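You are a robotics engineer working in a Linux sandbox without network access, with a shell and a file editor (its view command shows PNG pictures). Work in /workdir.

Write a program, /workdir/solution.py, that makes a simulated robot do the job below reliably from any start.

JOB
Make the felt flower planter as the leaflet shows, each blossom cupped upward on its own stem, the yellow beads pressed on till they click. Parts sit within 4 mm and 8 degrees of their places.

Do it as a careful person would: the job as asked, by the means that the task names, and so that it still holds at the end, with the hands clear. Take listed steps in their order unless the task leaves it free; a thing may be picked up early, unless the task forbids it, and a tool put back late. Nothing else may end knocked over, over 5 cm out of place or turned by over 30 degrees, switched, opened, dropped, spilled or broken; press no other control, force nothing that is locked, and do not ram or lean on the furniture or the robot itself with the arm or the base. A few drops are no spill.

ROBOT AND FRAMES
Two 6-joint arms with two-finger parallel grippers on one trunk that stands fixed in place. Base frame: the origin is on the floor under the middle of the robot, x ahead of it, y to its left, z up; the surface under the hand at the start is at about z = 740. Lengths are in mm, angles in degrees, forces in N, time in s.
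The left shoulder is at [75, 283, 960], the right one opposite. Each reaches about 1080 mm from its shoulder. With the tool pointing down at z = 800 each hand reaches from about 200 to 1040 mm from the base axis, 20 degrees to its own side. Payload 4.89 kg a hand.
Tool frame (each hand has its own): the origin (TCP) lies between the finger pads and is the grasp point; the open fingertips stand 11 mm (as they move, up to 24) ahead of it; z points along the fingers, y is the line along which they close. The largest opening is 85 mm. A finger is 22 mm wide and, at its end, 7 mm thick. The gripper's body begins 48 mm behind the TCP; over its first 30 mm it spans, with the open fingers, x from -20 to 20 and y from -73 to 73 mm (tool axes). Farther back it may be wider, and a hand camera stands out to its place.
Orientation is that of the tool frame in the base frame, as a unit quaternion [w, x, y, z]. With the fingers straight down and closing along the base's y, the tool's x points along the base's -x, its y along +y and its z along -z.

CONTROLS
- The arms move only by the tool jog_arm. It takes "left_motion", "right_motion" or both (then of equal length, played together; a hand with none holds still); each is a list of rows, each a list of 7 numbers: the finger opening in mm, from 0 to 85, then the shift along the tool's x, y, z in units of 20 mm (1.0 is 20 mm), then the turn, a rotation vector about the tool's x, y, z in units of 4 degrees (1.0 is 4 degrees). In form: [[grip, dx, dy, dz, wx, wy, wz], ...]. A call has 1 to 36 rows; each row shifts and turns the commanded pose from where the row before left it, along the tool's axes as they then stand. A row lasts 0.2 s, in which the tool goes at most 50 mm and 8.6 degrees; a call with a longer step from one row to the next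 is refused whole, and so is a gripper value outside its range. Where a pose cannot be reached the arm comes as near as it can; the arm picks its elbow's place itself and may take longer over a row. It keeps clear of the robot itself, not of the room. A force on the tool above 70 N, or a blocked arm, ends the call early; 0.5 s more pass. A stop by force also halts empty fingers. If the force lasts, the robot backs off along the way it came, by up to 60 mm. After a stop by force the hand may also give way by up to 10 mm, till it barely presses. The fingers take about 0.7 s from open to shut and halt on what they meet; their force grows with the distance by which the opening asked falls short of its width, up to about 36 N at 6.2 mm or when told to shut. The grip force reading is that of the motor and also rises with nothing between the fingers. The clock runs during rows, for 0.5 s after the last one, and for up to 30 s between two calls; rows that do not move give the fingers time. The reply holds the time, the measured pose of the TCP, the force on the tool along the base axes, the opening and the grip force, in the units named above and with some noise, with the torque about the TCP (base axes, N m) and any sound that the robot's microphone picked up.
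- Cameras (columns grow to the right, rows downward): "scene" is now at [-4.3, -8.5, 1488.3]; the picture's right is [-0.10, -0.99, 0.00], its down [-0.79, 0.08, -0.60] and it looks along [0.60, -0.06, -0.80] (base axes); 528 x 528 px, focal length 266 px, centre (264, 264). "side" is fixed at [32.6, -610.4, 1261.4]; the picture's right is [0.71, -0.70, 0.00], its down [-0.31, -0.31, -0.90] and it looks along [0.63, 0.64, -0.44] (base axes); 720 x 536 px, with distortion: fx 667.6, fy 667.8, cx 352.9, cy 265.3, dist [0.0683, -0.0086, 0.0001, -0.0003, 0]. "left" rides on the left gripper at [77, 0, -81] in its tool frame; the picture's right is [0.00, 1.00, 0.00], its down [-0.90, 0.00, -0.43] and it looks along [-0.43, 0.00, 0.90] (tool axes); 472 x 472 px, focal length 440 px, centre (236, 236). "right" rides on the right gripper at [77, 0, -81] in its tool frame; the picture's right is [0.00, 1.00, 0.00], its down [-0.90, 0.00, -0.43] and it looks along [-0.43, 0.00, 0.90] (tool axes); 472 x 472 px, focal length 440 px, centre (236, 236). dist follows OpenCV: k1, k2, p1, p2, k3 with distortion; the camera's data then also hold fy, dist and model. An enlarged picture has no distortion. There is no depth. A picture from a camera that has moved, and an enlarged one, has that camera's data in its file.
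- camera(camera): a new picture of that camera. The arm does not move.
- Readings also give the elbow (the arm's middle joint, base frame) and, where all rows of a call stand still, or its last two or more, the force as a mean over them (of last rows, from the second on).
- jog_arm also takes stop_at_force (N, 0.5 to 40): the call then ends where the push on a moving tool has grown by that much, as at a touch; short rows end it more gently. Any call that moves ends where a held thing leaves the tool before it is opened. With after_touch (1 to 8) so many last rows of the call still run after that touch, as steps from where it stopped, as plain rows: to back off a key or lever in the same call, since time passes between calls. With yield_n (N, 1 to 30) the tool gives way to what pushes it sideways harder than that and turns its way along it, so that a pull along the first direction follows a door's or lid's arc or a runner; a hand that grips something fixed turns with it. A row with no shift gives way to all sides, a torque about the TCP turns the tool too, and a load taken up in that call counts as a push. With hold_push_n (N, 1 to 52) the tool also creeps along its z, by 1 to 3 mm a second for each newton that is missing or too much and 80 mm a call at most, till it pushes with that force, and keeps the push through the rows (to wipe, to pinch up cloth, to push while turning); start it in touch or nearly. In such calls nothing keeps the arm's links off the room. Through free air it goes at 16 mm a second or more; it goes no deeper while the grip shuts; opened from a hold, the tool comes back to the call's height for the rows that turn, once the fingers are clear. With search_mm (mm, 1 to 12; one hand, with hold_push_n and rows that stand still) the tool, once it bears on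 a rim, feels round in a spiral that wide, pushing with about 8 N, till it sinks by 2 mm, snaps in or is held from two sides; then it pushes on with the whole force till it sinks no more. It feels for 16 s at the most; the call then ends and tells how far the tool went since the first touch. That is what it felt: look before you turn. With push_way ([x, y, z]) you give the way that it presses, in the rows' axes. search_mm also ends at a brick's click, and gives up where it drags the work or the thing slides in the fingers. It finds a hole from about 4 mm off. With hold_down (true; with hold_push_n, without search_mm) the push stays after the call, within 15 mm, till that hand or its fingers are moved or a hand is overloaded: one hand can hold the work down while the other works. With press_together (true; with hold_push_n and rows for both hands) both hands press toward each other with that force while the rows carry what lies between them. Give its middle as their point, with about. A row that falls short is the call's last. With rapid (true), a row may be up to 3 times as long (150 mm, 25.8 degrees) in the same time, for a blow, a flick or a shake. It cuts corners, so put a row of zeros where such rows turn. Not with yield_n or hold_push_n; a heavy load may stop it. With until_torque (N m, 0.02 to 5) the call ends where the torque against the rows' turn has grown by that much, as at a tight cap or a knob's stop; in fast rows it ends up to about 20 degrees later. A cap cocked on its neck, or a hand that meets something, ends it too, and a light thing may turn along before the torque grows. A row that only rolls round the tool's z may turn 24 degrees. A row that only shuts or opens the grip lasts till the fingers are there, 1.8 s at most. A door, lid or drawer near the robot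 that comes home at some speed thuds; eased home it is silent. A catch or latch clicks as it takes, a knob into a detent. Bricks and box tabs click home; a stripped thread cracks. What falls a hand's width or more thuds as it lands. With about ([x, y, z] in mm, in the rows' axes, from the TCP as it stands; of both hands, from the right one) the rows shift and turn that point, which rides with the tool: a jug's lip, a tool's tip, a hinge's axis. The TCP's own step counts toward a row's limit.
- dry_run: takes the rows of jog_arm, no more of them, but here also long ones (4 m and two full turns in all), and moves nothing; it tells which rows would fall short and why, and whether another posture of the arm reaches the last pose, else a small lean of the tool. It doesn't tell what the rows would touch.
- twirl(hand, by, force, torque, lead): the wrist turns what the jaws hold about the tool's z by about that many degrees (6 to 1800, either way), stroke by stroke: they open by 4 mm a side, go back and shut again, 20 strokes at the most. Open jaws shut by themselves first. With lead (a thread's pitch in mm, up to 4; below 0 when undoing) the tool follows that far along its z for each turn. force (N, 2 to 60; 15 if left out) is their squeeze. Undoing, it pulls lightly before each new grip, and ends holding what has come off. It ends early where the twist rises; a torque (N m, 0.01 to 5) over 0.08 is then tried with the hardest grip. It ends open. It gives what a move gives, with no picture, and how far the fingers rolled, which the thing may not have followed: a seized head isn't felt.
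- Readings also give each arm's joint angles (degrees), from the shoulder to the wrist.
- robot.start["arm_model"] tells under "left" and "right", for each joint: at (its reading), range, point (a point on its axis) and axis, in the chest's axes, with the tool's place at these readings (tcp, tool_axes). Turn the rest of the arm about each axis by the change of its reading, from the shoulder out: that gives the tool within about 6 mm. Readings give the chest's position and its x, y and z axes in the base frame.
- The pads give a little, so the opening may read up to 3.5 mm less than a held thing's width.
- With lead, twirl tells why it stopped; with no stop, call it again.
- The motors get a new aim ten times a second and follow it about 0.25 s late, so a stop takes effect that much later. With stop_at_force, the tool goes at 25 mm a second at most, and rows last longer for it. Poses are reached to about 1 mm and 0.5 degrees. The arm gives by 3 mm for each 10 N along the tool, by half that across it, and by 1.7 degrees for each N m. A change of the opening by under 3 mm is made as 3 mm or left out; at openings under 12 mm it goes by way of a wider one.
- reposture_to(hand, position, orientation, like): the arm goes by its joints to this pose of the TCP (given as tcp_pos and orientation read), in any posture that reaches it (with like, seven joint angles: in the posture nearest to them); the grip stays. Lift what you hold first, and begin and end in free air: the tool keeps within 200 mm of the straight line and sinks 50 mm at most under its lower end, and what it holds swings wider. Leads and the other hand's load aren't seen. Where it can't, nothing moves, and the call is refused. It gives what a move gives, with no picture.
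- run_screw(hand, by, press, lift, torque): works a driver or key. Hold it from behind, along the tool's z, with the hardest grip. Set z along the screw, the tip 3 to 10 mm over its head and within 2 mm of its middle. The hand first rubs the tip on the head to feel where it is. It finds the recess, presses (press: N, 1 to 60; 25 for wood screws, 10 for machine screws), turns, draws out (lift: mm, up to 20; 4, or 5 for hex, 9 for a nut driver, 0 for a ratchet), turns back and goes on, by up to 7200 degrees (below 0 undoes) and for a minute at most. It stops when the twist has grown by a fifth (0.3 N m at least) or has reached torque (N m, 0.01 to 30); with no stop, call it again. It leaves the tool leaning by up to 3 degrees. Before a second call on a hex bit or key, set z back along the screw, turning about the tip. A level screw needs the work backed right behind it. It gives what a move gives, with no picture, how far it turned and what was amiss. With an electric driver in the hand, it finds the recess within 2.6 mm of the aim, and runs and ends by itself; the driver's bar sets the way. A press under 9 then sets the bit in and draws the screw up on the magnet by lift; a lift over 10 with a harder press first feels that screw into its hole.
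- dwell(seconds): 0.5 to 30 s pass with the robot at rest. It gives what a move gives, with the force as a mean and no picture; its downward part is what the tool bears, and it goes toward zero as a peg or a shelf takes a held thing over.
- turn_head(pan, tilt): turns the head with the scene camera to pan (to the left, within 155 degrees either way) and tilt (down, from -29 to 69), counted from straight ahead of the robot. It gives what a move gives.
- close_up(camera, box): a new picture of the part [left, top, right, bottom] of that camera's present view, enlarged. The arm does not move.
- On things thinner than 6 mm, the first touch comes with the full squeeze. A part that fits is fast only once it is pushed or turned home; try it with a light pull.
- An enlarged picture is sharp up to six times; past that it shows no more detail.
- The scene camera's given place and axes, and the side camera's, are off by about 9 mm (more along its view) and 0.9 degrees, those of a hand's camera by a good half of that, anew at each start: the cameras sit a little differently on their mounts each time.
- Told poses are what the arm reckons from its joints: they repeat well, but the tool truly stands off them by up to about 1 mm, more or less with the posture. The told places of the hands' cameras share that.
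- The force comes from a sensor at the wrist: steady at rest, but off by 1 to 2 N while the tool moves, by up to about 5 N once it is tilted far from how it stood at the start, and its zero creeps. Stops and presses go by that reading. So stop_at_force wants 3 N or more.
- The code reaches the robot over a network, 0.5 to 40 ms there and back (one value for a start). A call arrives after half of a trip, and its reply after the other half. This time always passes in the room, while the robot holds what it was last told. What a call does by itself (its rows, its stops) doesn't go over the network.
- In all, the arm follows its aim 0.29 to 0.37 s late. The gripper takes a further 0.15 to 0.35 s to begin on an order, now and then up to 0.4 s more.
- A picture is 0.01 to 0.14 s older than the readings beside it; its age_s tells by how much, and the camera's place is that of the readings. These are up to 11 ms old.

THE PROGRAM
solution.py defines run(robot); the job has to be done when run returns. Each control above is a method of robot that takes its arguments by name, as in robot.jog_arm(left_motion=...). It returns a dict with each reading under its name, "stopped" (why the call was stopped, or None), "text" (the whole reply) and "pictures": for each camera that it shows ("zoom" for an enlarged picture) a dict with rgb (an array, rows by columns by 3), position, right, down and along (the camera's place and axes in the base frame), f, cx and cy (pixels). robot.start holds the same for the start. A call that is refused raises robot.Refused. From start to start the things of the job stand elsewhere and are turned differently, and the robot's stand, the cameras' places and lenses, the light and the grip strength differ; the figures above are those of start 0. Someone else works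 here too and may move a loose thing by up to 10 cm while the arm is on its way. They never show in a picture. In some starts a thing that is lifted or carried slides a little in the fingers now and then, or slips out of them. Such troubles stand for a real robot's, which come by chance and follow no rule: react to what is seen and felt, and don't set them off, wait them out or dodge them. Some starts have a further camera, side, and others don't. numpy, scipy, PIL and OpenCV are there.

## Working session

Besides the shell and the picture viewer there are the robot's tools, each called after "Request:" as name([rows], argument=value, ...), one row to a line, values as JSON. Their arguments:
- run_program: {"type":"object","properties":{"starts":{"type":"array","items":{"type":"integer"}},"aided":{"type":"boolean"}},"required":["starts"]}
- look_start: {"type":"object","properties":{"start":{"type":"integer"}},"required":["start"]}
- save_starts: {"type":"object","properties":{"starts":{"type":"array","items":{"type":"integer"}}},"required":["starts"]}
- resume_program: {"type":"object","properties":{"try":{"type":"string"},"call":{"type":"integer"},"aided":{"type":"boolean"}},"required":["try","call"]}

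Start 0 reads:
time: 0.0
left_tcp_pos: [713.4, 355.8, 1007.9]
left_orientation: [0.0, 0.0, 1.0, 0.0]
left_force: [0.0, 0.0, 0.0]
left_wrist_torque: [0.0, 0.0, 0.0]
left_opening: 85.1
left_finger_force: 0.0
left_joint angles: [-6.2, 22.7, 0.0, 82.4, 105.1, 90.0, -6.2]
left_elbow: [224.1, 431.0, 1351.9]
right_tcp_pos: [589.7, -220.8, 1042.4]
right_orientation: [0.0, 0.0, 1.0, 0.0]
right_force: [0.0, 0.0, 0.0]
right_wrist_torque: [0.0, 0.0, 0.0]
right_opening: 85.1
right_finger_force: 0.0
right_joint angles: [6.9, 9.4, 0.0, 94.6, 104.0, 90.0, 6.9]
right_elbow: [128.0, -405.1, 1378.9]
chest position: [-0.0, 0.0, 960.1]
chest axes: [[1.0, 0.0, 0.0], [0.0, 1.0, 0.0], [0.0, 0.0, 1.0]]
head pan, tilt: [-5.9, 52.8]
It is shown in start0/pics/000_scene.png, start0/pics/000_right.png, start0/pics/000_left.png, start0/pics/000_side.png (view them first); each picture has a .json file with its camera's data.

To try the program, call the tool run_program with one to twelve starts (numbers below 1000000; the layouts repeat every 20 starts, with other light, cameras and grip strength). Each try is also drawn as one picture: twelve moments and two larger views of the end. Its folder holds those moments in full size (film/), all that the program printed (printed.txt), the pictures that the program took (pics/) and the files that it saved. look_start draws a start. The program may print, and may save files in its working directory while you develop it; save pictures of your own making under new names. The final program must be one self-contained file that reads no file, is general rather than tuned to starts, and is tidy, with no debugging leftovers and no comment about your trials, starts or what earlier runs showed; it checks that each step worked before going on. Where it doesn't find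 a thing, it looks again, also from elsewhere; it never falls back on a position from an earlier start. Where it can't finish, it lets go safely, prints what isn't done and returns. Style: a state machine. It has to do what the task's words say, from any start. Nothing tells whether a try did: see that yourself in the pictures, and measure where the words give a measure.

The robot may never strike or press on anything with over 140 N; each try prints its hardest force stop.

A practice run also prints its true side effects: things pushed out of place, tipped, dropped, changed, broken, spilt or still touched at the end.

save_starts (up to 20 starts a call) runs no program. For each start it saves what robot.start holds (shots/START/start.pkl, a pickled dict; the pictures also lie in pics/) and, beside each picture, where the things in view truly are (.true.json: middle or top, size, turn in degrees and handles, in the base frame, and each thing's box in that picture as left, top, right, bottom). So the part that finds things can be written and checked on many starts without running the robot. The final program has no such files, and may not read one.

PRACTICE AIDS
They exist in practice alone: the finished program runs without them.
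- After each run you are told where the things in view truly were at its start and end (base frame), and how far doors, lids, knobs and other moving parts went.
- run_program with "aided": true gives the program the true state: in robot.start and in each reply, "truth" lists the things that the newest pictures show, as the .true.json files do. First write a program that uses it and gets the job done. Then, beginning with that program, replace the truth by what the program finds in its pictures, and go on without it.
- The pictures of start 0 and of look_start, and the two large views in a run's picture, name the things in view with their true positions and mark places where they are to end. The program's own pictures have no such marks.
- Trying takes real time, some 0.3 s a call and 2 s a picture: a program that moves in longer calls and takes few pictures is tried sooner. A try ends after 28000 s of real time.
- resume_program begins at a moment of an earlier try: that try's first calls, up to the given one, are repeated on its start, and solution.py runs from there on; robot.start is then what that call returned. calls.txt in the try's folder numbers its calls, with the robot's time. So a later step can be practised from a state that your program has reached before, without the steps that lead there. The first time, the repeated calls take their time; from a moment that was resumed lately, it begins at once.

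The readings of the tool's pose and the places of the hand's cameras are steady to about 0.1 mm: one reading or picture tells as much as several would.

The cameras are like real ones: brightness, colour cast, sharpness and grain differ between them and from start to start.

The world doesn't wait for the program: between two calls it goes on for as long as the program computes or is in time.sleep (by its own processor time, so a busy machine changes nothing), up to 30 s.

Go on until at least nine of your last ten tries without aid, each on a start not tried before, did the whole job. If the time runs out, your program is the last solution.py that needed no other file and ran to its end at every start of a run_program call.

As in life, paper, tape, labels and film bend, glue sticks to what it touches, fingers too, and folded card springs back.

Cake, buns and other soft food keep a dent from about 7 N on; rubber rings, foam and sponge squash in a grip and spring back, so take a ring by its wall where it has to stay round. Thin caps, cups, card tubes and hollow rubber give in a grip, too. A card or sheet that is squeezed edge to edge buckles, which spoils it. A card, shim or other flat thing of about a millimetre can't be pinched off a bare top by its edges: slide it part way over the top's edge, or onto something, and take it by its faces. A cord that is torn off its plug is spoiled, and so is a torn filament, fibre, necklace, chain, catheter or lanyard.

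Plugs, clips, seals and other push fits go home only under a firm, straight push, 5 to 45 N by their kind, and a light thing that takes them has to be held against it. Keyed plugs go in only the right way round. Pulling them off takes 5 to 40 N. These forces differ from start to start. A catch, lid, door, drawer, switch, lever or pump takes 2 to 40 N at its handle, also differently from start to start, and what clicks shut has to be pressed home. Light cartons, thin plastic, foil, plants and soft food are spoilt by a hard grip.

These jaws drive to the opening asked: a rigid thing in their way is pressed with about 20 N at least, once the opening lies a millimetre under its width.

```bash
cd /workdir; ls -laR . | head -50; cat start0/pics/*.json; nproc; free -g; python3 -c "import cv2, scipy, numpy; print(cv2.__version__, scipy.__version__, numpy.__version__)"
```

```text
.:
total 16
drwxr-xr-x  4 agent agent 4096 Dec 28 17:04 .
drwxr-xr-x 22 root  root  4096 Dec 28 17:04 ..
drwxr-xr-x  2 agent agent 4096 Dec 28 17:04 pics
drwxr-xr-x  3 agent agent 4096 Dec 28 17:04 start0

./pics:
total 8
drwxr-xr-x 2 agent agent 4096 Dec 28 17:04 .
drwxr-xr-x 4 agent agent 4096 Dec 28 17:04 ..

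./start0:
total 12
drwxr-xr-x 3 agent agent 4096 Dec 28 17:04 .
drwxr-xr-x 4 agent agent 4096 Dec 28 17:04 ..
drwxr-xr-x 2 agent agent 4096 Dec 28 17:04 pics

./start0/pics:
total 1536
drwxr-xr-x 2 agent agent   4096 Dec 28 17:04 .
drwxr-xr-x 3 agent agent   4096 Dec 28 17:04 ..
-rw-r--r-- 1 agent agent    191 Jan  1  1970 000_left.json
-rw-r--r-- 1 agent agent 281748 Jan  1  1970 000_left.png
-rw-r--r-- 1 agent agent    194 Jan  1  1970 000_right.json
-rw-r--r-- 1 agent agent 309509 Jan  1  1970 000_right.png
-rw-r--r-- 1 agent agent    195 Jan  1  1970 000_scene.json
-rw-r--r-- 1 agent agent 396686 Jan  1  1970 000_scene.png
-rw-r--r-- 1 agent agent    274 Jan  1  1970 000_side.json
-rw-r--r-- 1 agent agent 554237 Jan  1  1970 000_side.png
{"position": [636.0, 355.6, 1089.6], "right": [0.0017, 1.0, 0.0019], "down": [0.902, -0.0024, 0.4319], "along": [0.4319, 0.0011, -0.902], "f": 439.6, "cx": 236.0, "cy": 236.0, "age_s": 0.026}{"position": [512.6, -220.5, 1124.2], "right": [0.0015, 1.0, 0.0023], "down": [0.9022, -0.0024, 0.4314], "along": [0.4314, 0.0013, -0.9022], "f": 439.6, "cx": 236.0, "cy": 236.0, "age_s": 0.054}{"position": [-4.3, -8.5, 1488.3], "right": [-0.1036, -0.9946, 0.0], "down": [-0.7922, 0.0825, -0.6047], "along": [0.6015, -0.0627, -0.7964], "f": 266.1, "cx": 264.0, "cy": 264.0, "age_s": 0.035}{"position": [32.6, -610.4, 1261.4], "right": [0.7145, -0.6996, 0.0], "down": [-0.306, -0.3125, -0.8993], "along": [0.6291, 0.6425, -0.4374], "f": 667.6, "cx": 352.9, "cy": 265.3, "fy": 667.8, "dist": [0.0683, -0.0086, 0.0001, -0.0003, 0], "model": "radial", "age_s": 0.034}2
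               total        used        free      shared  buff/cache   available
Mem:               3           0           3           0           0           3
Swap:              0           0           0
4.12.0 1.16.1 2.3.5
```

View /workdir/start0/pics/000_scene.png

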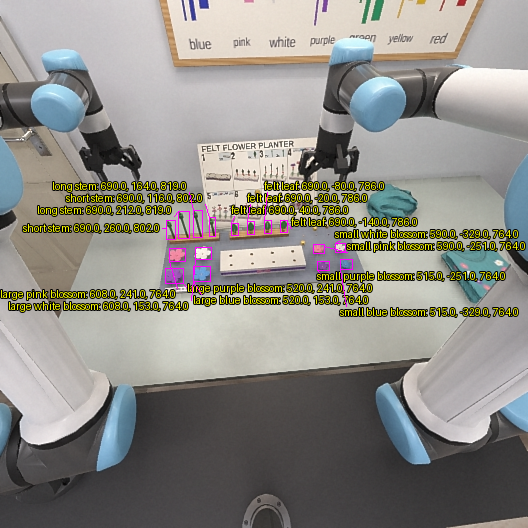

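View /workdir/start0/pics/000_right.png

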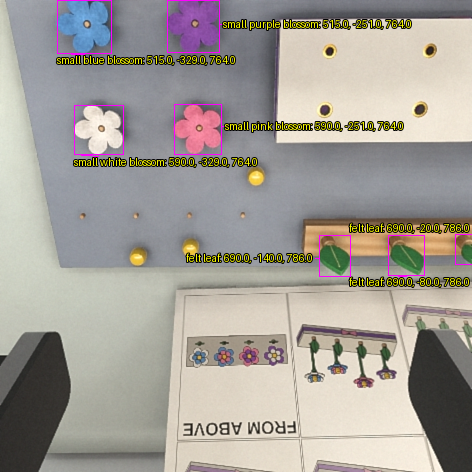

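View /workdir/start0/pics/000_left.png

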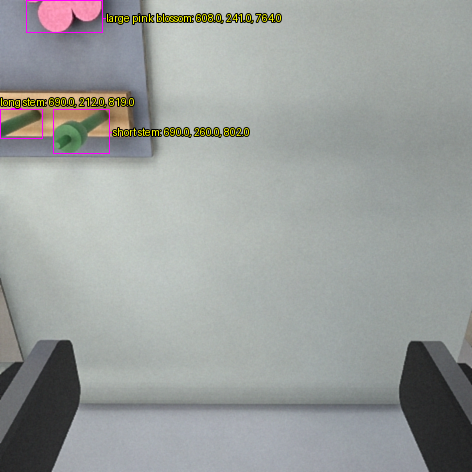

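View /workdir/start0/pics/000_side.png

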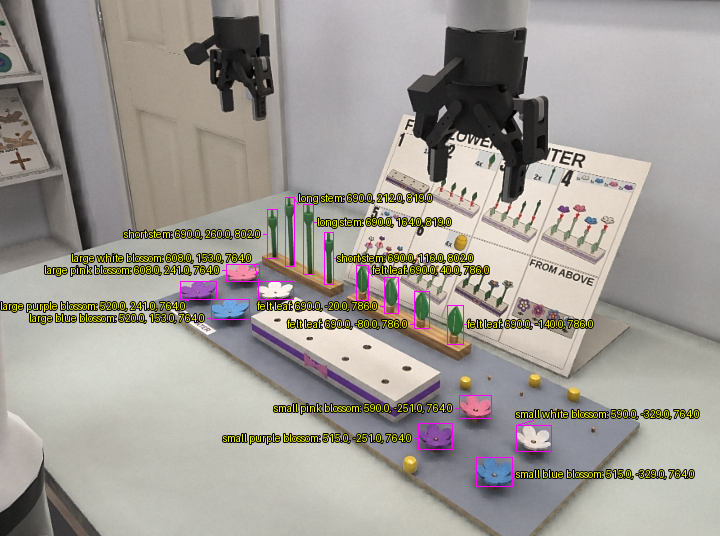

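Request:
save_starts(starts=[0,1,2,3,4,5,6,7,8,9,10,11,12,13,14,15,16,17,18,19])

```text
shots/0: start.pkl, pics/000_scene.true.json, pics/000_right.true.json, pics/000_left.true.json, pics/000_side.true.json
shots/1: start.pkl, pics/000_scene.true.json, pics/000_right.true.json, pics/000_left.true.json, pics/000_side.true.json
shots/2: start.pkl, pics/000_scene.true.json, pics/000_right.true.json, pics/000_left.true.json, pics/000_side.true.json
shots/3: start.pkl, pics/000_scene.true.json, pics/000_right.true.json, pics/000_left.true.json, pics/000_side.true.json
shots/4: start.pkl, pics/000_scene.true.json, pics/000_right.true.json, pics/000_left.true.json, pics/000_side.true.json
shots/5: start.pkl, pics/000_scene.true.json, pics/000_right.true.json, pics/000_left.true.json, pics/000_side.true.json
shots/6: start.pkl, pics/000_scene.true.json, pics/000_right.true.json, pics/000_left.true.json, pics/000_side.true.json
shots/7: start.pkl, pics/000_scene.true.json, pics/000_right.true.json, pics/000_left.true.json, pics/000_side.true.json
shots/8: start.pkl, pics/000_scene.true.json, pics/000_right.true.json, pics/000_left.true.json, pics/000_side.true.json
shots/9: start.pkl, pics/000_scene.true.json, pics/000_right.true.json, pics/000_left.true.json, pics/000_side.true.json
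shots/10: start.pkl, pics/000_scene.true.json, pics/000_right.true.json, pics/000_left.true.json, pics/000_side.true.json
shots/11: start.pkl, pics/000_scene.true.json, pics/000_right.true.json, pics/000_left.true.json, pics/000_side.true.json
shots/12: start.pkl, pics/000_scene.true.json, pics/000_right.true.json, pics/000_left.true.json, pics/000_side.true.json
shots/13: start.pkl, pics/000_scene.true.json, pics/000_right.true.json, pics/000_left.true.json, pics/000_side.true.json
shots/14: start.pkl, pics/000_scene.true.json, pics/000_right.true.json, pics/000_left.true.json, pics/000_side.true.json
shots/15: start.pkl, pics/000_scene.true.json, pics/000_right.true.json, pics/000_left.true.json, pics/000_side.true.json
shots/16: start.pkl, pics/000_scene.true.json, pics/000_right.true.json, pics/000_left.true.json, pics/000_side.true.json
shots/17: start.pkl, pics/000_scene.true.json, pics/000_right.true.json, pics/000_left.true.json, pics/000_side.true.json
shots/18: start.pkl, pics/000_scene.true.json, pics/000_right.true.json, pics/000_left.true.json, pics/000_side.true.json
shots/19: start.pkl, pics/000_scene.true.json, pics/000_right.true.json, pics/000_left.true.json, pics/000_side.true.json
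```

Request:
look_start(start=1)

```text
time: 0.0
left_tcp_pos: [648.5, 368.5, 1056.5]
left_orientation: [0.0, 0.0, 1.0, 0.0]
left_force: [0.0, 0.0, 0.0]
left_wrist_torque: [0.0, 0.0, 0.0]
left_opening: 85.2
left_finger_force: 0.0
left_joint angles: [-8.1, 12.3, 0.0, 88.9, 101.3, 90.0, -8.1]
left_elbow: [151.0, 426.0, 1375.2]
right_tcp_pos: [542.0, -142.9, 1080.5]
right_orientation: [0.0, 0.0, 1.0, 0.0]
right_force: [0.0, 0.0, 0.0]
right_wrist_torque: [0.0, 0.0, 0.0]
right_opening: 85.2
right_finger_force: 0.1
right_joint angles: [15.9, 7.1, 0.0, 91.6, 98.7, 90.0, 16.0]
right_elbow: [108.1, -399.1, 1382.0]
chest position: [0.2, -0.0, 960.0]
chest axes: [[1.0, 0.0, 0.0], [0.0, 1.0, 0.0], [0.0, 0.0, 1.0]]
head pan, tilt: [-4.0, 53.7]
pictures: runs/002_start1/pics/000_scene.png, runs/002_start1/pics/000_right.png, runs/002_start1/pics/000_left.png, runs/002_start1/pics/000_side.png
```

```bash
cd /workdir; ls shots/0 shots/0/pics; python3 - <<'E'
import json,pickle
for c in ['scene','side','right']:
    d=json.load(open(f'shots/0/pics/000_{c}.true.json'))
    print(c, type(d))
    if isinstance(d,dict):
        for k,v in d.items():
            if isinstance(v,list):
                for e in v: print('  ',e)
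            else: print(k,v)
    else:
        for e in d: print('  ',e)
s=pickle.load(open('shots/0/start.pkl','rb'))
for k,v in s.items():
    if k!='pictures': print(k,repr(v)[:2500])
print({k:{a:(b if a!='rgb' else b.shape) for a,b in v.items()} for k,v in s['pictures'].items()})
E
```

```text
shots/0:
pics
start.pkl

shots/0/pics:
000_left.json
000_left.png
000_left.true.json
000_right.json
000_right.png
000_right.true.json
000_scene.json
000_scene.png
000_scene.true.json
000_side.json
000_side.png
000_side.true.json
scene <class 'dict'>
time_s 0.0
   {'name': 'short stem', 'centre': [690.0, 260.0, 802.0], 'size': [16.0, 16.0, 105.0], 'yaw': -90.0, 'tilt': 0, 'foot_top_z': [749.0, 854.0], 'box': [166, 220, 175, 239]}
   {'name': 'felt leaf', 'centre': [690.0, 40.0, 786.0], 'size': [25.0, 12.0, 71.0], 'yaw': -90.0, 'tilt': 0, 'foot_top_z': [751.0, 822.0], 'box': [231, 223, 238, 235]}
   {'name': 'large purple blossom', 'centre': [520.0, 241.0, 764.0], 'size': [54.0, 55.0, 10.0], 'yaw': -90.0, 'tilt': 0, 'foot_top_z': [759.0, 768.0], 'box': [165, 268, 183, 283]}
   {'name': 'small white blossom', 'centre': [590.0, -329.0, 764.0], 'size': [37.0, 37.0, 10.0], 'yaw': -90.0, 'tilt': 0, 'foot_top_z': [759.0, 769.0], 'box': [335, 243, 345, 252]}
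   {'name': 'long stem', 'centre': [690.0, 212.0, 819.0], 'size': [16.0, 16.0, 140.0], 'yaw': -90.0, 'tilt': 0, 'foot_top_z': [749.0, 889.0], 'box': [178, 211, 189, 238]}
   {'name': 'felt leaf', 'centre': [690.0, -20.0, 786.0], 'size': [25.0, 12.0, 71.0], 'yaw': -90.0, 'tilt': 0, 'foot_top_z': [751.0, 822.0], 'box': [247, 221, 254, 234]}
   {'name': 'large pink blossom', 'centre': [608.0, 241.0, 764.0], 'size': [54.0, 55.0, 10.0], 'yaw': -90.0, 'tilt': 0, 'foot_top_z': [759.0, 768.0], 'box': [169, 248, 185, 261]}
   {'name': 'small purple blossom', 'centre': [515.0, -251.0, 764.0], 'size': [37.0, 37.0, 10.0], 'yaw': -90.0, 'tilt': 0, 'foot_top_z': [759.0, 769.0], 'box': [317, 261, 329, 270]}
   {'name': 'short stem', 'centre': [690.0, 116.0, 802.0], 'size': [16.0, 16.0, 105.0], 'yaw': -90.0, 'tilt': 0, 'foot_top_z': [749.0, 854.0], 'box': [209, 217, 215, 236]}
   {'name': 'felt leaf', 'centre': [690.0, -80.0, 786.0], 'size': [25.0, 12.0, 71.0], 'yaw': -90.0, 'tilt': 0, 'foot_top_z': [751.0, 822.0], 'box': [264, 220, 271, 233]}
   {'name': 'large blue blossom', 'centre': [520.0, 153.0, 764.0], 'size': [54.0, 55.0, 10.0], 'yaw': -90.0, 'tilt': 0, 'foot_top_z': [759.0, 768.0], 'box': [193, 266, 210, 281]}
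   {'name': 'small pink blossom', 'centre': [590.0, -251.0, 764.0], 'size': [37.0, 37.0, 10.0], 'yaw': -90.0, 'tilt': 0, 'foot_top_z': [759.0, 769.0], 'box': [313, 244, 324, 253]}
   {'name': 'long stem', 'centre': [690.0, 164.0, 819.0], 'size': [16.0, 16.0, 140.0], 'yaw': -90.0, 'tilt': 0, 'foot_top_z': [749.0, 889.0], 'box': [193, 210, 202, 237]}
   {'name': 'felt leaf', 'centre': [690.0, -140.0, 786.0], 'size': [25.0, 12.0, 71.0], 'yaw': -90.0, 'tilt': 0, 'foot_top_z': [751.0, 822.0], 'box': [280, 220, 287, 232]}
   {'name': 'large white blossom', 'centre': [608.0, 153.0, 764.0], 'size': [54.0, 55.0, 10.0], 'yaw': -90.0, 'tilt': 0, 'foot_top_z': [759.0, 768.0], 'box': [195, 247, 211, 259]}
   {'name': 'small blue blossom', 'centre': [515.0, -329.0, 764.0], 'size': [37.0, 37.0, 10.0], 'yaw': -90.0, 'tilt': 0, 'foot_top_z': [759.0, 769.0], 'box': [340, 259, 352, 269]}
side <class 'dict'>
time_s 0.0
   {'name': 'short stem', 'centre': [690.0, 260.0, 802.0], 'size': [16.0, 16.0, 105.0], 'yaw': -90.0, 'tilt': 0, 'foot_top_z': [749.0, 854.0], 'box': [267, 209, 277, 258]}
   {'name': 'felt leaf', 'centre': [690.0, 40.0, 786.0], 'size': [25.0, 12.0, 71.0], 'yaw': -90.0, 'tilt': 0, 'foot_top_z': [751.0, 822.0], 'box': [356, 265, 368, 300]}
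   {'name': 'large purple blossom', 'centre': [520.0, 241.0, 764.0], 'size': [54.0, 55.0, 10.0], 'yaw': -90.0, 'tilt': 0, 'foot_top_z': [759.0, 768.0], 'box': [180, 281, 216, 299]}
   {'name': 'small white blossom', 'centre': [590.0, -329.0, 764.0], 'size': [37.0, 37.0, 10.0], 'yaw': -90.0, 'tilt': 0, 'foot_top_z': [759.0, 769.0], 'box': [516, 425, 551, 451]}
   {'name': 'long stem', 'centre': [690.0, 212.0, 819.0], 'size': [16.0, 16.0, 140.0], 'yaw': -90.0, 'tilt': 0, 'foot_top_z': [749.0, 889.0], 'box': [285, 197, 294, 266]}
   {'name': 'felt leaf', 'centre': [690.0, -20.0, 786.0], 'size': [25.0, 12.0, 71.0], 'yaw': -90.0, 'tilt': 0, 'foot_top_z': [751.0, 822.0], 'box': [384, 277, 398, 313]}
   {'name': 'large pink blossom', 'centre': [608.0, 241.0, 764.0], 'size': [54.0, 55.0, 10.0], 'yaw': -90.0, 'tilt': 0, 'foot_top_z': [759.0, 768.0], 'box': [226, 264, 259, 281]}
   {'name': 'small purple blossom', 'centre': [515.0, -251.0, 764.0], 'size': [37.0, 37.0, 10.0], 'yaw': -90.0, 'tilt': 0, 'foot_top_z': [759.0, 769.0], 'box': [418, 423, 452, 449]}
   {'name': 'short stem', 'centre': [690.0, 116.0, 802.0], 'size': [16.0, 16.0, 105.0], 'yaw': -90.0, 'tilt': 0, 'foot_top_z': [749.0, 854.0], 'box': [324, 232, 333, 284]}
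   {'name': 'felt leaf', 'centre': [690.0, -80.0, 786.0], 'size': [25.0, 12.0, 71.0], 'yaw': -90.0, 'tilt': 0, 'foot_top_z': [751.0, 822.0], 'box': [414, 291, 429, 328]}
   {'name': 'large blue blossom', 'centre': [520.0, 153.0, 764.0], 'size': [54.0, 55.0, 10.0], 'yaw': -90.0, 'tilt': 0, 'foot_top_z': [759.0, 768.0], 'box': [211, 299, 249, 319]}
   {'name': 'small pink blossom', 'centre': [590.0, -251.0, 764.0], 'size': [37.0, 37.0, 10.0], 'yaw': -90.0, 'tilt': 0, 'foot_top_z': [759.0, 769.0], 'box': [459, 395, 491, 418]}
   {'name': 'long stem', 'centre': [690.0, 164.0, 819.0], 'size': [16.0, 16.0, 140.0], 'yaw': -90.0, 'tilt': 0, 'foot_top_z': [749.0, 889.0], 'box': [303, 204, 313, 274]}
   {'name': 'felt leaf', 'centre': [690.0, -140.0, 786.0], 'size': [25.0, 12.0, 71.0], 'yaw': -90.0, 'tilt': 0, 'foot_top_z': [751.0, 822.0], 'box': [447, 305, 463, 344]}
   {'name': 'large white blossom', 'centre': [608.0, 153.0, 764.0], 'size': [54.0, 55.0, 10.0], 'yaw': -90.0, 'tilt': 0, 'foot_top_z': [759.0, 768.0], 'box': [258, 281, 293, 299]}
   {'name': 'small blue blossom', 'centre': [515.0, -329.0, 764.0], 'size': [37.0, 37.0, 10.0], 'yaw': -90.0, 'tilt': 0, 'foot_top_z': [759.0, 769.0], 'box': [476, 457, 512, 486]}
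right <class 'dict'>
time_s 0.0
   {'name': 'short stem', 'centre': [690.0, 260.0, 802.0], 'size': [16.0, 16.0, 105.0], 'yaw': -90.0, 'tilt': 0, 'foot_top_z': [749.0, 854.0]}
   {'name': 'felt leaf', 'centre': [690.0, 40.0, 786.0], 'size': [25.0, 12.0, 71.0], 'yaw': -90.0, 'tilt': 0, 'foot_top_z': [751.0, 822.0]}
   {'name': 'large purple blossom', 'centre': [520.0, 241.0, 764.0], 'size': [54.0, 55.0, 10.0], 'yaw': -90.0, 'tilt': 0, 'foot_top_z': [759.0, 768.0]}
   {'name': 'small white blossom', 'centre': [590.0, -329.0, 764.0], 'size': [37.0, 37.0, 10.0], 'yaw': -90.0, 'tilt': 0, 'foot_top_z': [759.0, 769.0], 'box': [74, 105, 123, 154]}
   {'name': 'long stem', 'centre': [690.0, 212.0, 819.0], 'size': [16.0, 16.0, 140.0], 'yaw': -90.0, 'tilt': 0, 'foot_top_z': [749.0, 889.0]}
   {'name': 'felt leaf', 'centre': [690.0, -20.0, 786.0], 'size': [25.0, 12.0, 71.0], 'yaw': -90.0, 'tilt': 0, 'foot_top_z': [751.0, 822.0], 'box': [455, 234, 472, 264]}
   {'name': 'large pink blossom', 'centre': [608.0, 241.0, 764.0], 'size': [54.0, 55.0, 10.0], 'yaw': -90.0, 'tilt': 0, 'foot_top_z': [759.0, 768.0]}
   {'name': 'small purple blossom', 'centre': [515.0, -251.0, 764.0], 'size': [37.0, 37.0, 10.0], 'yaw': -90.0, 'tilt': 0, 'foot_top_z': [759.0, 769.0], 'box': [167, 0, 219, 52]}
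   {'name': 'short stem', 'centre': [690.0, 116.0, 802.0], 'size': [16.0, 16.0, 105.0], 'yaw': -90.0, 'tilt': 0, 'foot_top_z': [749.0, 854.0]}
   {'name': 'felt leaf', 'centre': [690.0, -80.0, 786.0], 'size': [25.0, 12.0, 71.0], 'yaw': -90.0, 'tilt': 0, 'foot_top_z': [751.0, 822.0], 'box': [388, 235, 424, 275]}
   {'name': 'large blue blossom', 'centre': [520.0, 153.0, 764.0], 'size': [54.0, 55.0, 10.0], 'yaw': -90.0, 'tilt': 0, 'foot_top_z': [759.0, 768.0]}
   {'name': 'small pink blossom', 'centre': [590.0, -251.0, 764.0], 'size': [37.0, 37.0, 10.0], 'yaw': -90.0, 'tilt': 0, 'foot_top_z': [759.0, 769.0], 'box': [174, 104, 221, 154]}
   {'name': 'long stem', 'centre': [690.0, 164.0, 819.0], 'size': [16.0, 16.0, 140.0], 'yaw': -90.0, 'tilt': 0, 'foot_top_z': [749.0, 889.0]}
   {'name': 'felt leaf', 'centre': [690.0, -140.0, 786.0], 'size': [25.0, 12.0, 71.0], 'yaw': -90.0, 'tilt': 0, 'foot_top_z': [751.0, 822.0], 'box': [319, 235, 350, 276]}
   {'name': 'large white blossom', 'centre': [608.0, 153.0, 764.0], 'size': [54.0, 55.0, 10.0], 'yaw': -90.0, 'tilt': 0, 'foot_top_z': [759.0, 768.0]}
   {'name': 'small blue blossom', 'centre': [515.0, -329.0, 764.0], 'size': [37.0, 37.0, 10.0], 'yaw': -90.0, 'tilt': 0, 'foot_top_z': [759.0, 769.0], 'box': [57, 0, 111, 53]}
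stopped None
text 'time: 0.0\nleft_tcp_pos: [713.4, 355.8, 1007.9]\nleft_orientation: [0.0, 0.0, 1.0, 0.0]\nleft_force: [0.0, 0.0, 0.0]\nleft_wrist_torque: [0.0, 0.0, 0.0]\nleft_opening: 85.1\nleft_finger_force: 0.0\nleft_joint angles: [-6.2, 22.7, 0.0, 82.4, 105.1, 90.0, -6.2]\nleft_elbow: [224.1, 431.0, 1351.9]\nright_tcp_pos: [589.7, -220.8, 1042.4]\nright_orientation: [0.0, 0.0, 1.0, 0.0]\nright_force: [0.0, 0.0, 0.0]\nright_wrist_torque: [0.0, 0.0, 0.0]\nright_opening: 85.1\nright_finger_force: 0.0\nright_joint angles: [6.9, 9.4, 0.0, 94.6, 104.0, 90.0, 6.9]\nright_elbow: [128.0, -405.1, 1378.9]\nchest position: [-0.0, 0.0, 960.1]\nchest axes: [[1.0, 0.0, 0.0], [0.0, 1.0, 0.0], [0.0, 0.0, 1.0]]\nhead pan, tilt: [-5.9, 52.8]'
time 0.0
left_tcp_pos [713.4, 355.8, 1007.9]
left_orientation [0.0, 0.0, 1.0, 0.0]
left_force [0.0, 0.0, 0.0]
left_wrist_torque [0.0, 0.0, 0.0]
left_opening 85.1
left_finger_force 0.0
left_joint angles [-6.2, 22.7, 0.0, 82.4, 105.1, 90.0, -6.2]
left_elbow [224.1, 431.0, 1351.9]
right_tcp_pos [589.7, -220.8, 1042.4]
right_orientation [0.0, 0.0, 1.0, 0.0]
right_force [0.0, 0.0, 0.0]
right_wrist_torque [0.0, 0.0, 0.0]
right_opening 85.1
right_finger_force 0.0
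right_joint angles [6.9, 9.4, 0.0, 94.6, 104.0, 90.0, 6.9]
right_elbow [128.0, -405.1, 1378.9]
chest position [-0.0, 0.0, 960.1]
chest axes [[1.0, 0.0, 0.0], [0.0, 1.0, 0.0], [0.0, 0.0, 1.0]]
head pan, tilt [-5.9, 52.8]
arm_model {'left': {'at': [-6.18, 22.69, 0.0, 82.43, 105.14, 89.98, -6.19], 'range': [[-170.0, 170.0], [-95.0, 112.0], [0.0, 0.0], [2.0, 164.0], [-66.0, 273.0], [-170.0, 170.0], [-175.0, 175.0]], 'point': [[60.0, 420.0, 0.0], [74.9, 282.8, 0.0], [74.9, 282.8, 0.0], [223.7, 430.7, 392.1], [600.0, 471.4, 289.9], [613.6, 345.2, 289.9], [713.1, 355.9, 189.9]], 'axis': [[0.0, 0.0, -1.0], [-0.1076, 0.9942, 0.0], [0.0, 0.0, 0.0], [-0.1076, 0.9942, 0.0], [0.1076, -0.9942, 0.0], [0.9942, 0.1076, 0.0005], [-0.0005, 0.0003, 1.0]], 'slides': [False, False, False, False, False, False, False], 'tcp': [713.2, 355.9, 47.9], 'tool_axes': [[-1.0, 0.0002, -0.0005], [0.0002, 1.0, -0.0003], [0.0005, -0.0003, -1.0]]}, 'right': {'at': [6.91, 9.4, 0.0, 94.59, 104.01, 89.99, 6.91], 'range': [[-170.0, 170.0], [-95.0, 112.0], [0.0, 0.0], [2.0, 164.0], [-66.0, 273.0], [-170.0, 170.0], [-175.0, 175.0]], 'point': [[60.0, -420.0, 0.0], [43.4, -283.0, 0.0], [43.4, -283.0, 0.0], [128.1, -404.7, 419.3], [505.7, -358.9, 324.5], [490.4, -232.8, 324.5], [589.7, -220.8, 224.5]], 'axis': [[0.0, 0.0, 1.0], [-0.1203, 0.9927, 0.0], [0.0, 0.0, 0.0], [-0.1203, 0.9927, 0.0], [0.1203, -0.9927, 0.0], [-0.9927, -0.1203, -0.0002], [0.0002, 0.0002, -1.0]], 'slides': [False, False, False, False, False, False, False], 'tcp': [589.7, -220.8, 82.4], 'tool_axes': [[-1.0, 0.0, -0.0002], [0.0, 1.0, 0.0002], [0.0002, 0.0002, -1.0]]}}
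{'scene': {'position': array([  -4.3,   -8.5, 1488.3]), 'right': array([-0.1036, -0.9946,  0.    ]), 'down': array([-0.7922,  0.0825, -0.6047]), 'along': array([ 0.6015, -0.0627, -0.7964]), 'f': 266.1, 'cx': 264.0, 'cy': 264.0, 'age_s': 0.035, 'rgb': (528, 528, 3)}, 'right': {'position': array([ 512.6, -220.5, 1124.2]), 'right': array([0.0015, 1.    , 0.0023]), 'down': array([ 0.9022, -0.0024,  0.4314]), 'along': array([ 0.4314,  0.0013, -0.9022]), 'f': 439.6, 'cx': 236.0, 'cy': 236.0, 'age_s': 0.054, 'rgb': (472, 472, 3)}, 'left': {'position': array([ 636. ,  355.6, 1089.6]), 'right': array([0.0017, 1.    , 0.0019]), 'down': array([ 0.902 , -0.0024,  0.4319]), 'along': array([ 0.4319,  0.0011, -0.902 ]), 'f': 439.6, 'cx': 236.0, 'cy': 236.0, 'age_s': 0.026, 'rgb': (472, 472, 3)}, 'side': {'position': array([  32.6, -610.4, 1261.4]), 'right': array([ 0.7145, -0.6996,  0.    ]), 'down': array([-0.306 , -0.3125, -0.8993]), 'along': array([ 0.6291,  0.6425, -0.4374]), 'f': 667.6, 'cx': 352.9, 'cy': 265.3, 'fy': 667.8, 'dist': array([ 0.0683, -0.0086,  0.0001, -0.0003,  0.    ]), 'model': 'radial', 'age_s': 0.034, 'rgb': (536, 720, 3)}}
```

```bash
cd /workdir; mkdir -p dev; python3 - <<'E'
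import pickle,numpy as np,cv2
ims=[]
for i in range(20):
    s=pickle.load(open(f'shots/{i}/start.pkl','rb'))
    print(i,list(s['pictures']),s['left_tcp_pos'],s['right_tcp_pos'],s['chest position'] if 'chest position' in s else None)
    im=s['pictures']['scene']['rgb'][:,:,::-1].copy()
    im=cv2.resize(im[90:400,100:440],None,fx=1.2,fy=1.2)
    cv2.putText(im,str(i),(5,25),0,0.8,(0,0,255),2)
    ims.append(im)
cv2.imwrite('dev/scenes.png',np.vstack([np.hstack(ims[r*5:r*5+5]) for r in range(4)]))
E
```

```text
0 ['scene', 'right', 'left', 'side'] [713.4, 355.8, 1007.9] [589.7, -220.8, 1042.4] [-0.0, 0.0, 960.1]
1 ['scene', 'right', 'left', 'side'] [648.5, 368.5, 1056.5] [542.0, -142.9, 1080.5] [0.2, -0.0, 960.0]
2 ['scene', 'right', 'left', 'side'] [647.9, 453.8, 1079.3] [621.5, -143.3, 1005.4] [-0.1, -0.1, 959.9]
3 ['scene', 'right', 'left', 'side'] [670.5, 321.5, 1034.1] [533.2, -172.5, 1041.0] [0.1, -0.0, 960.1]
4 ['scene', 'right', 'left', 'side'] [553.8, 256.5, 1081.2] [619.6, -195.7, 1094.6] [0.3, -0.2, 960.0]
5 ['scene', 'right', 'left', 'side'] [629.5, 322.8, 1021.7] [561.7, -219.6, 1020.2] [0.1, -0.1, 960.1]
6 ['scene', 'right', 'left', 'side'] [450.6, 401.9, 1015.5] [556.4, -72.8, 1082.6] [0.0, -0.0, 960.0]
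7 ['scene', 'right', 'left', 'side'] [645.3, 431.5, 1037.1] [546.4, -124.9, 1083.2] [0.0, 0.3, 959.9]
8 ['scene', 'right', 'left', 'side'] [537.5, 387.0, 1005.6] [540.3, -149.6, 1039.4] [0.0, -0.1, 960.1]
9 ['scene', 'right', 'left', 'side'] [598.7, 416.6, 1005.1] [550.6, -101.3, 1097.4] [-0.1, -0.0, 959.9]
10 ['scene', 'right', 'left', 'side'] [509.0, 234.7, 1070.0] [655.3, -293.4, 1056.1] [0.2, 0.0, 960.0]
11 ['scene', 'right', 'left', 'side'] [523.4, 199.9, 1077.6] [603.3, -262.4, 1071.8] [-0.0, 0.1, 960.2]
12 ['scene', 'right', 'left', 'side'] [628.6, 383.2, 1071.2] [526.1, -193.1, 1045.4] [0.0, -0.2, 959.9]
13 ['scene', 'right', 'left', 'side'] [542.5, 328.6, 1076.5] [654.1, -239.0, 1077.7] [-0.1, 0.0, 960.1]
14 ['scene', 'right', 'left', 'side'] [635.5, 422.0, 1076.1] [612.8, -112.9, 1048.4] [-0.2, 0.1, 960.1]
15 ['scene', 'right', 'left', 'side'] [605.3, 463.5, 1085.2] [654.2, -198.2, 1026.5] [0.1, 0.0, 960.1]
16 ['scene', 'right', 'left', 'side'] [668.7, 296.2, 1023.0] [496.0, -261.1, 1085.1] [-0.1, -0.3, 960.0]
17 ['scene', 'right', 'left', 'side'] [639.5, 415.9, 1055.9] [522.8, -202.2, 1056.5] [0.1, 0.0, 959.9]
18 ['scene', 'right', 'left', 'side'] [617.8, 309.2, 998.5] [523.1, -201.6, 1042.1] [-0.0, 0.1, 959.9]
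19 ['scene', 'right', 'left', 'side'] [572.6, 321.3, 1054.2] [509.7, -233.4, 1102.4] [-0.1, 0.1, 960.1]
```

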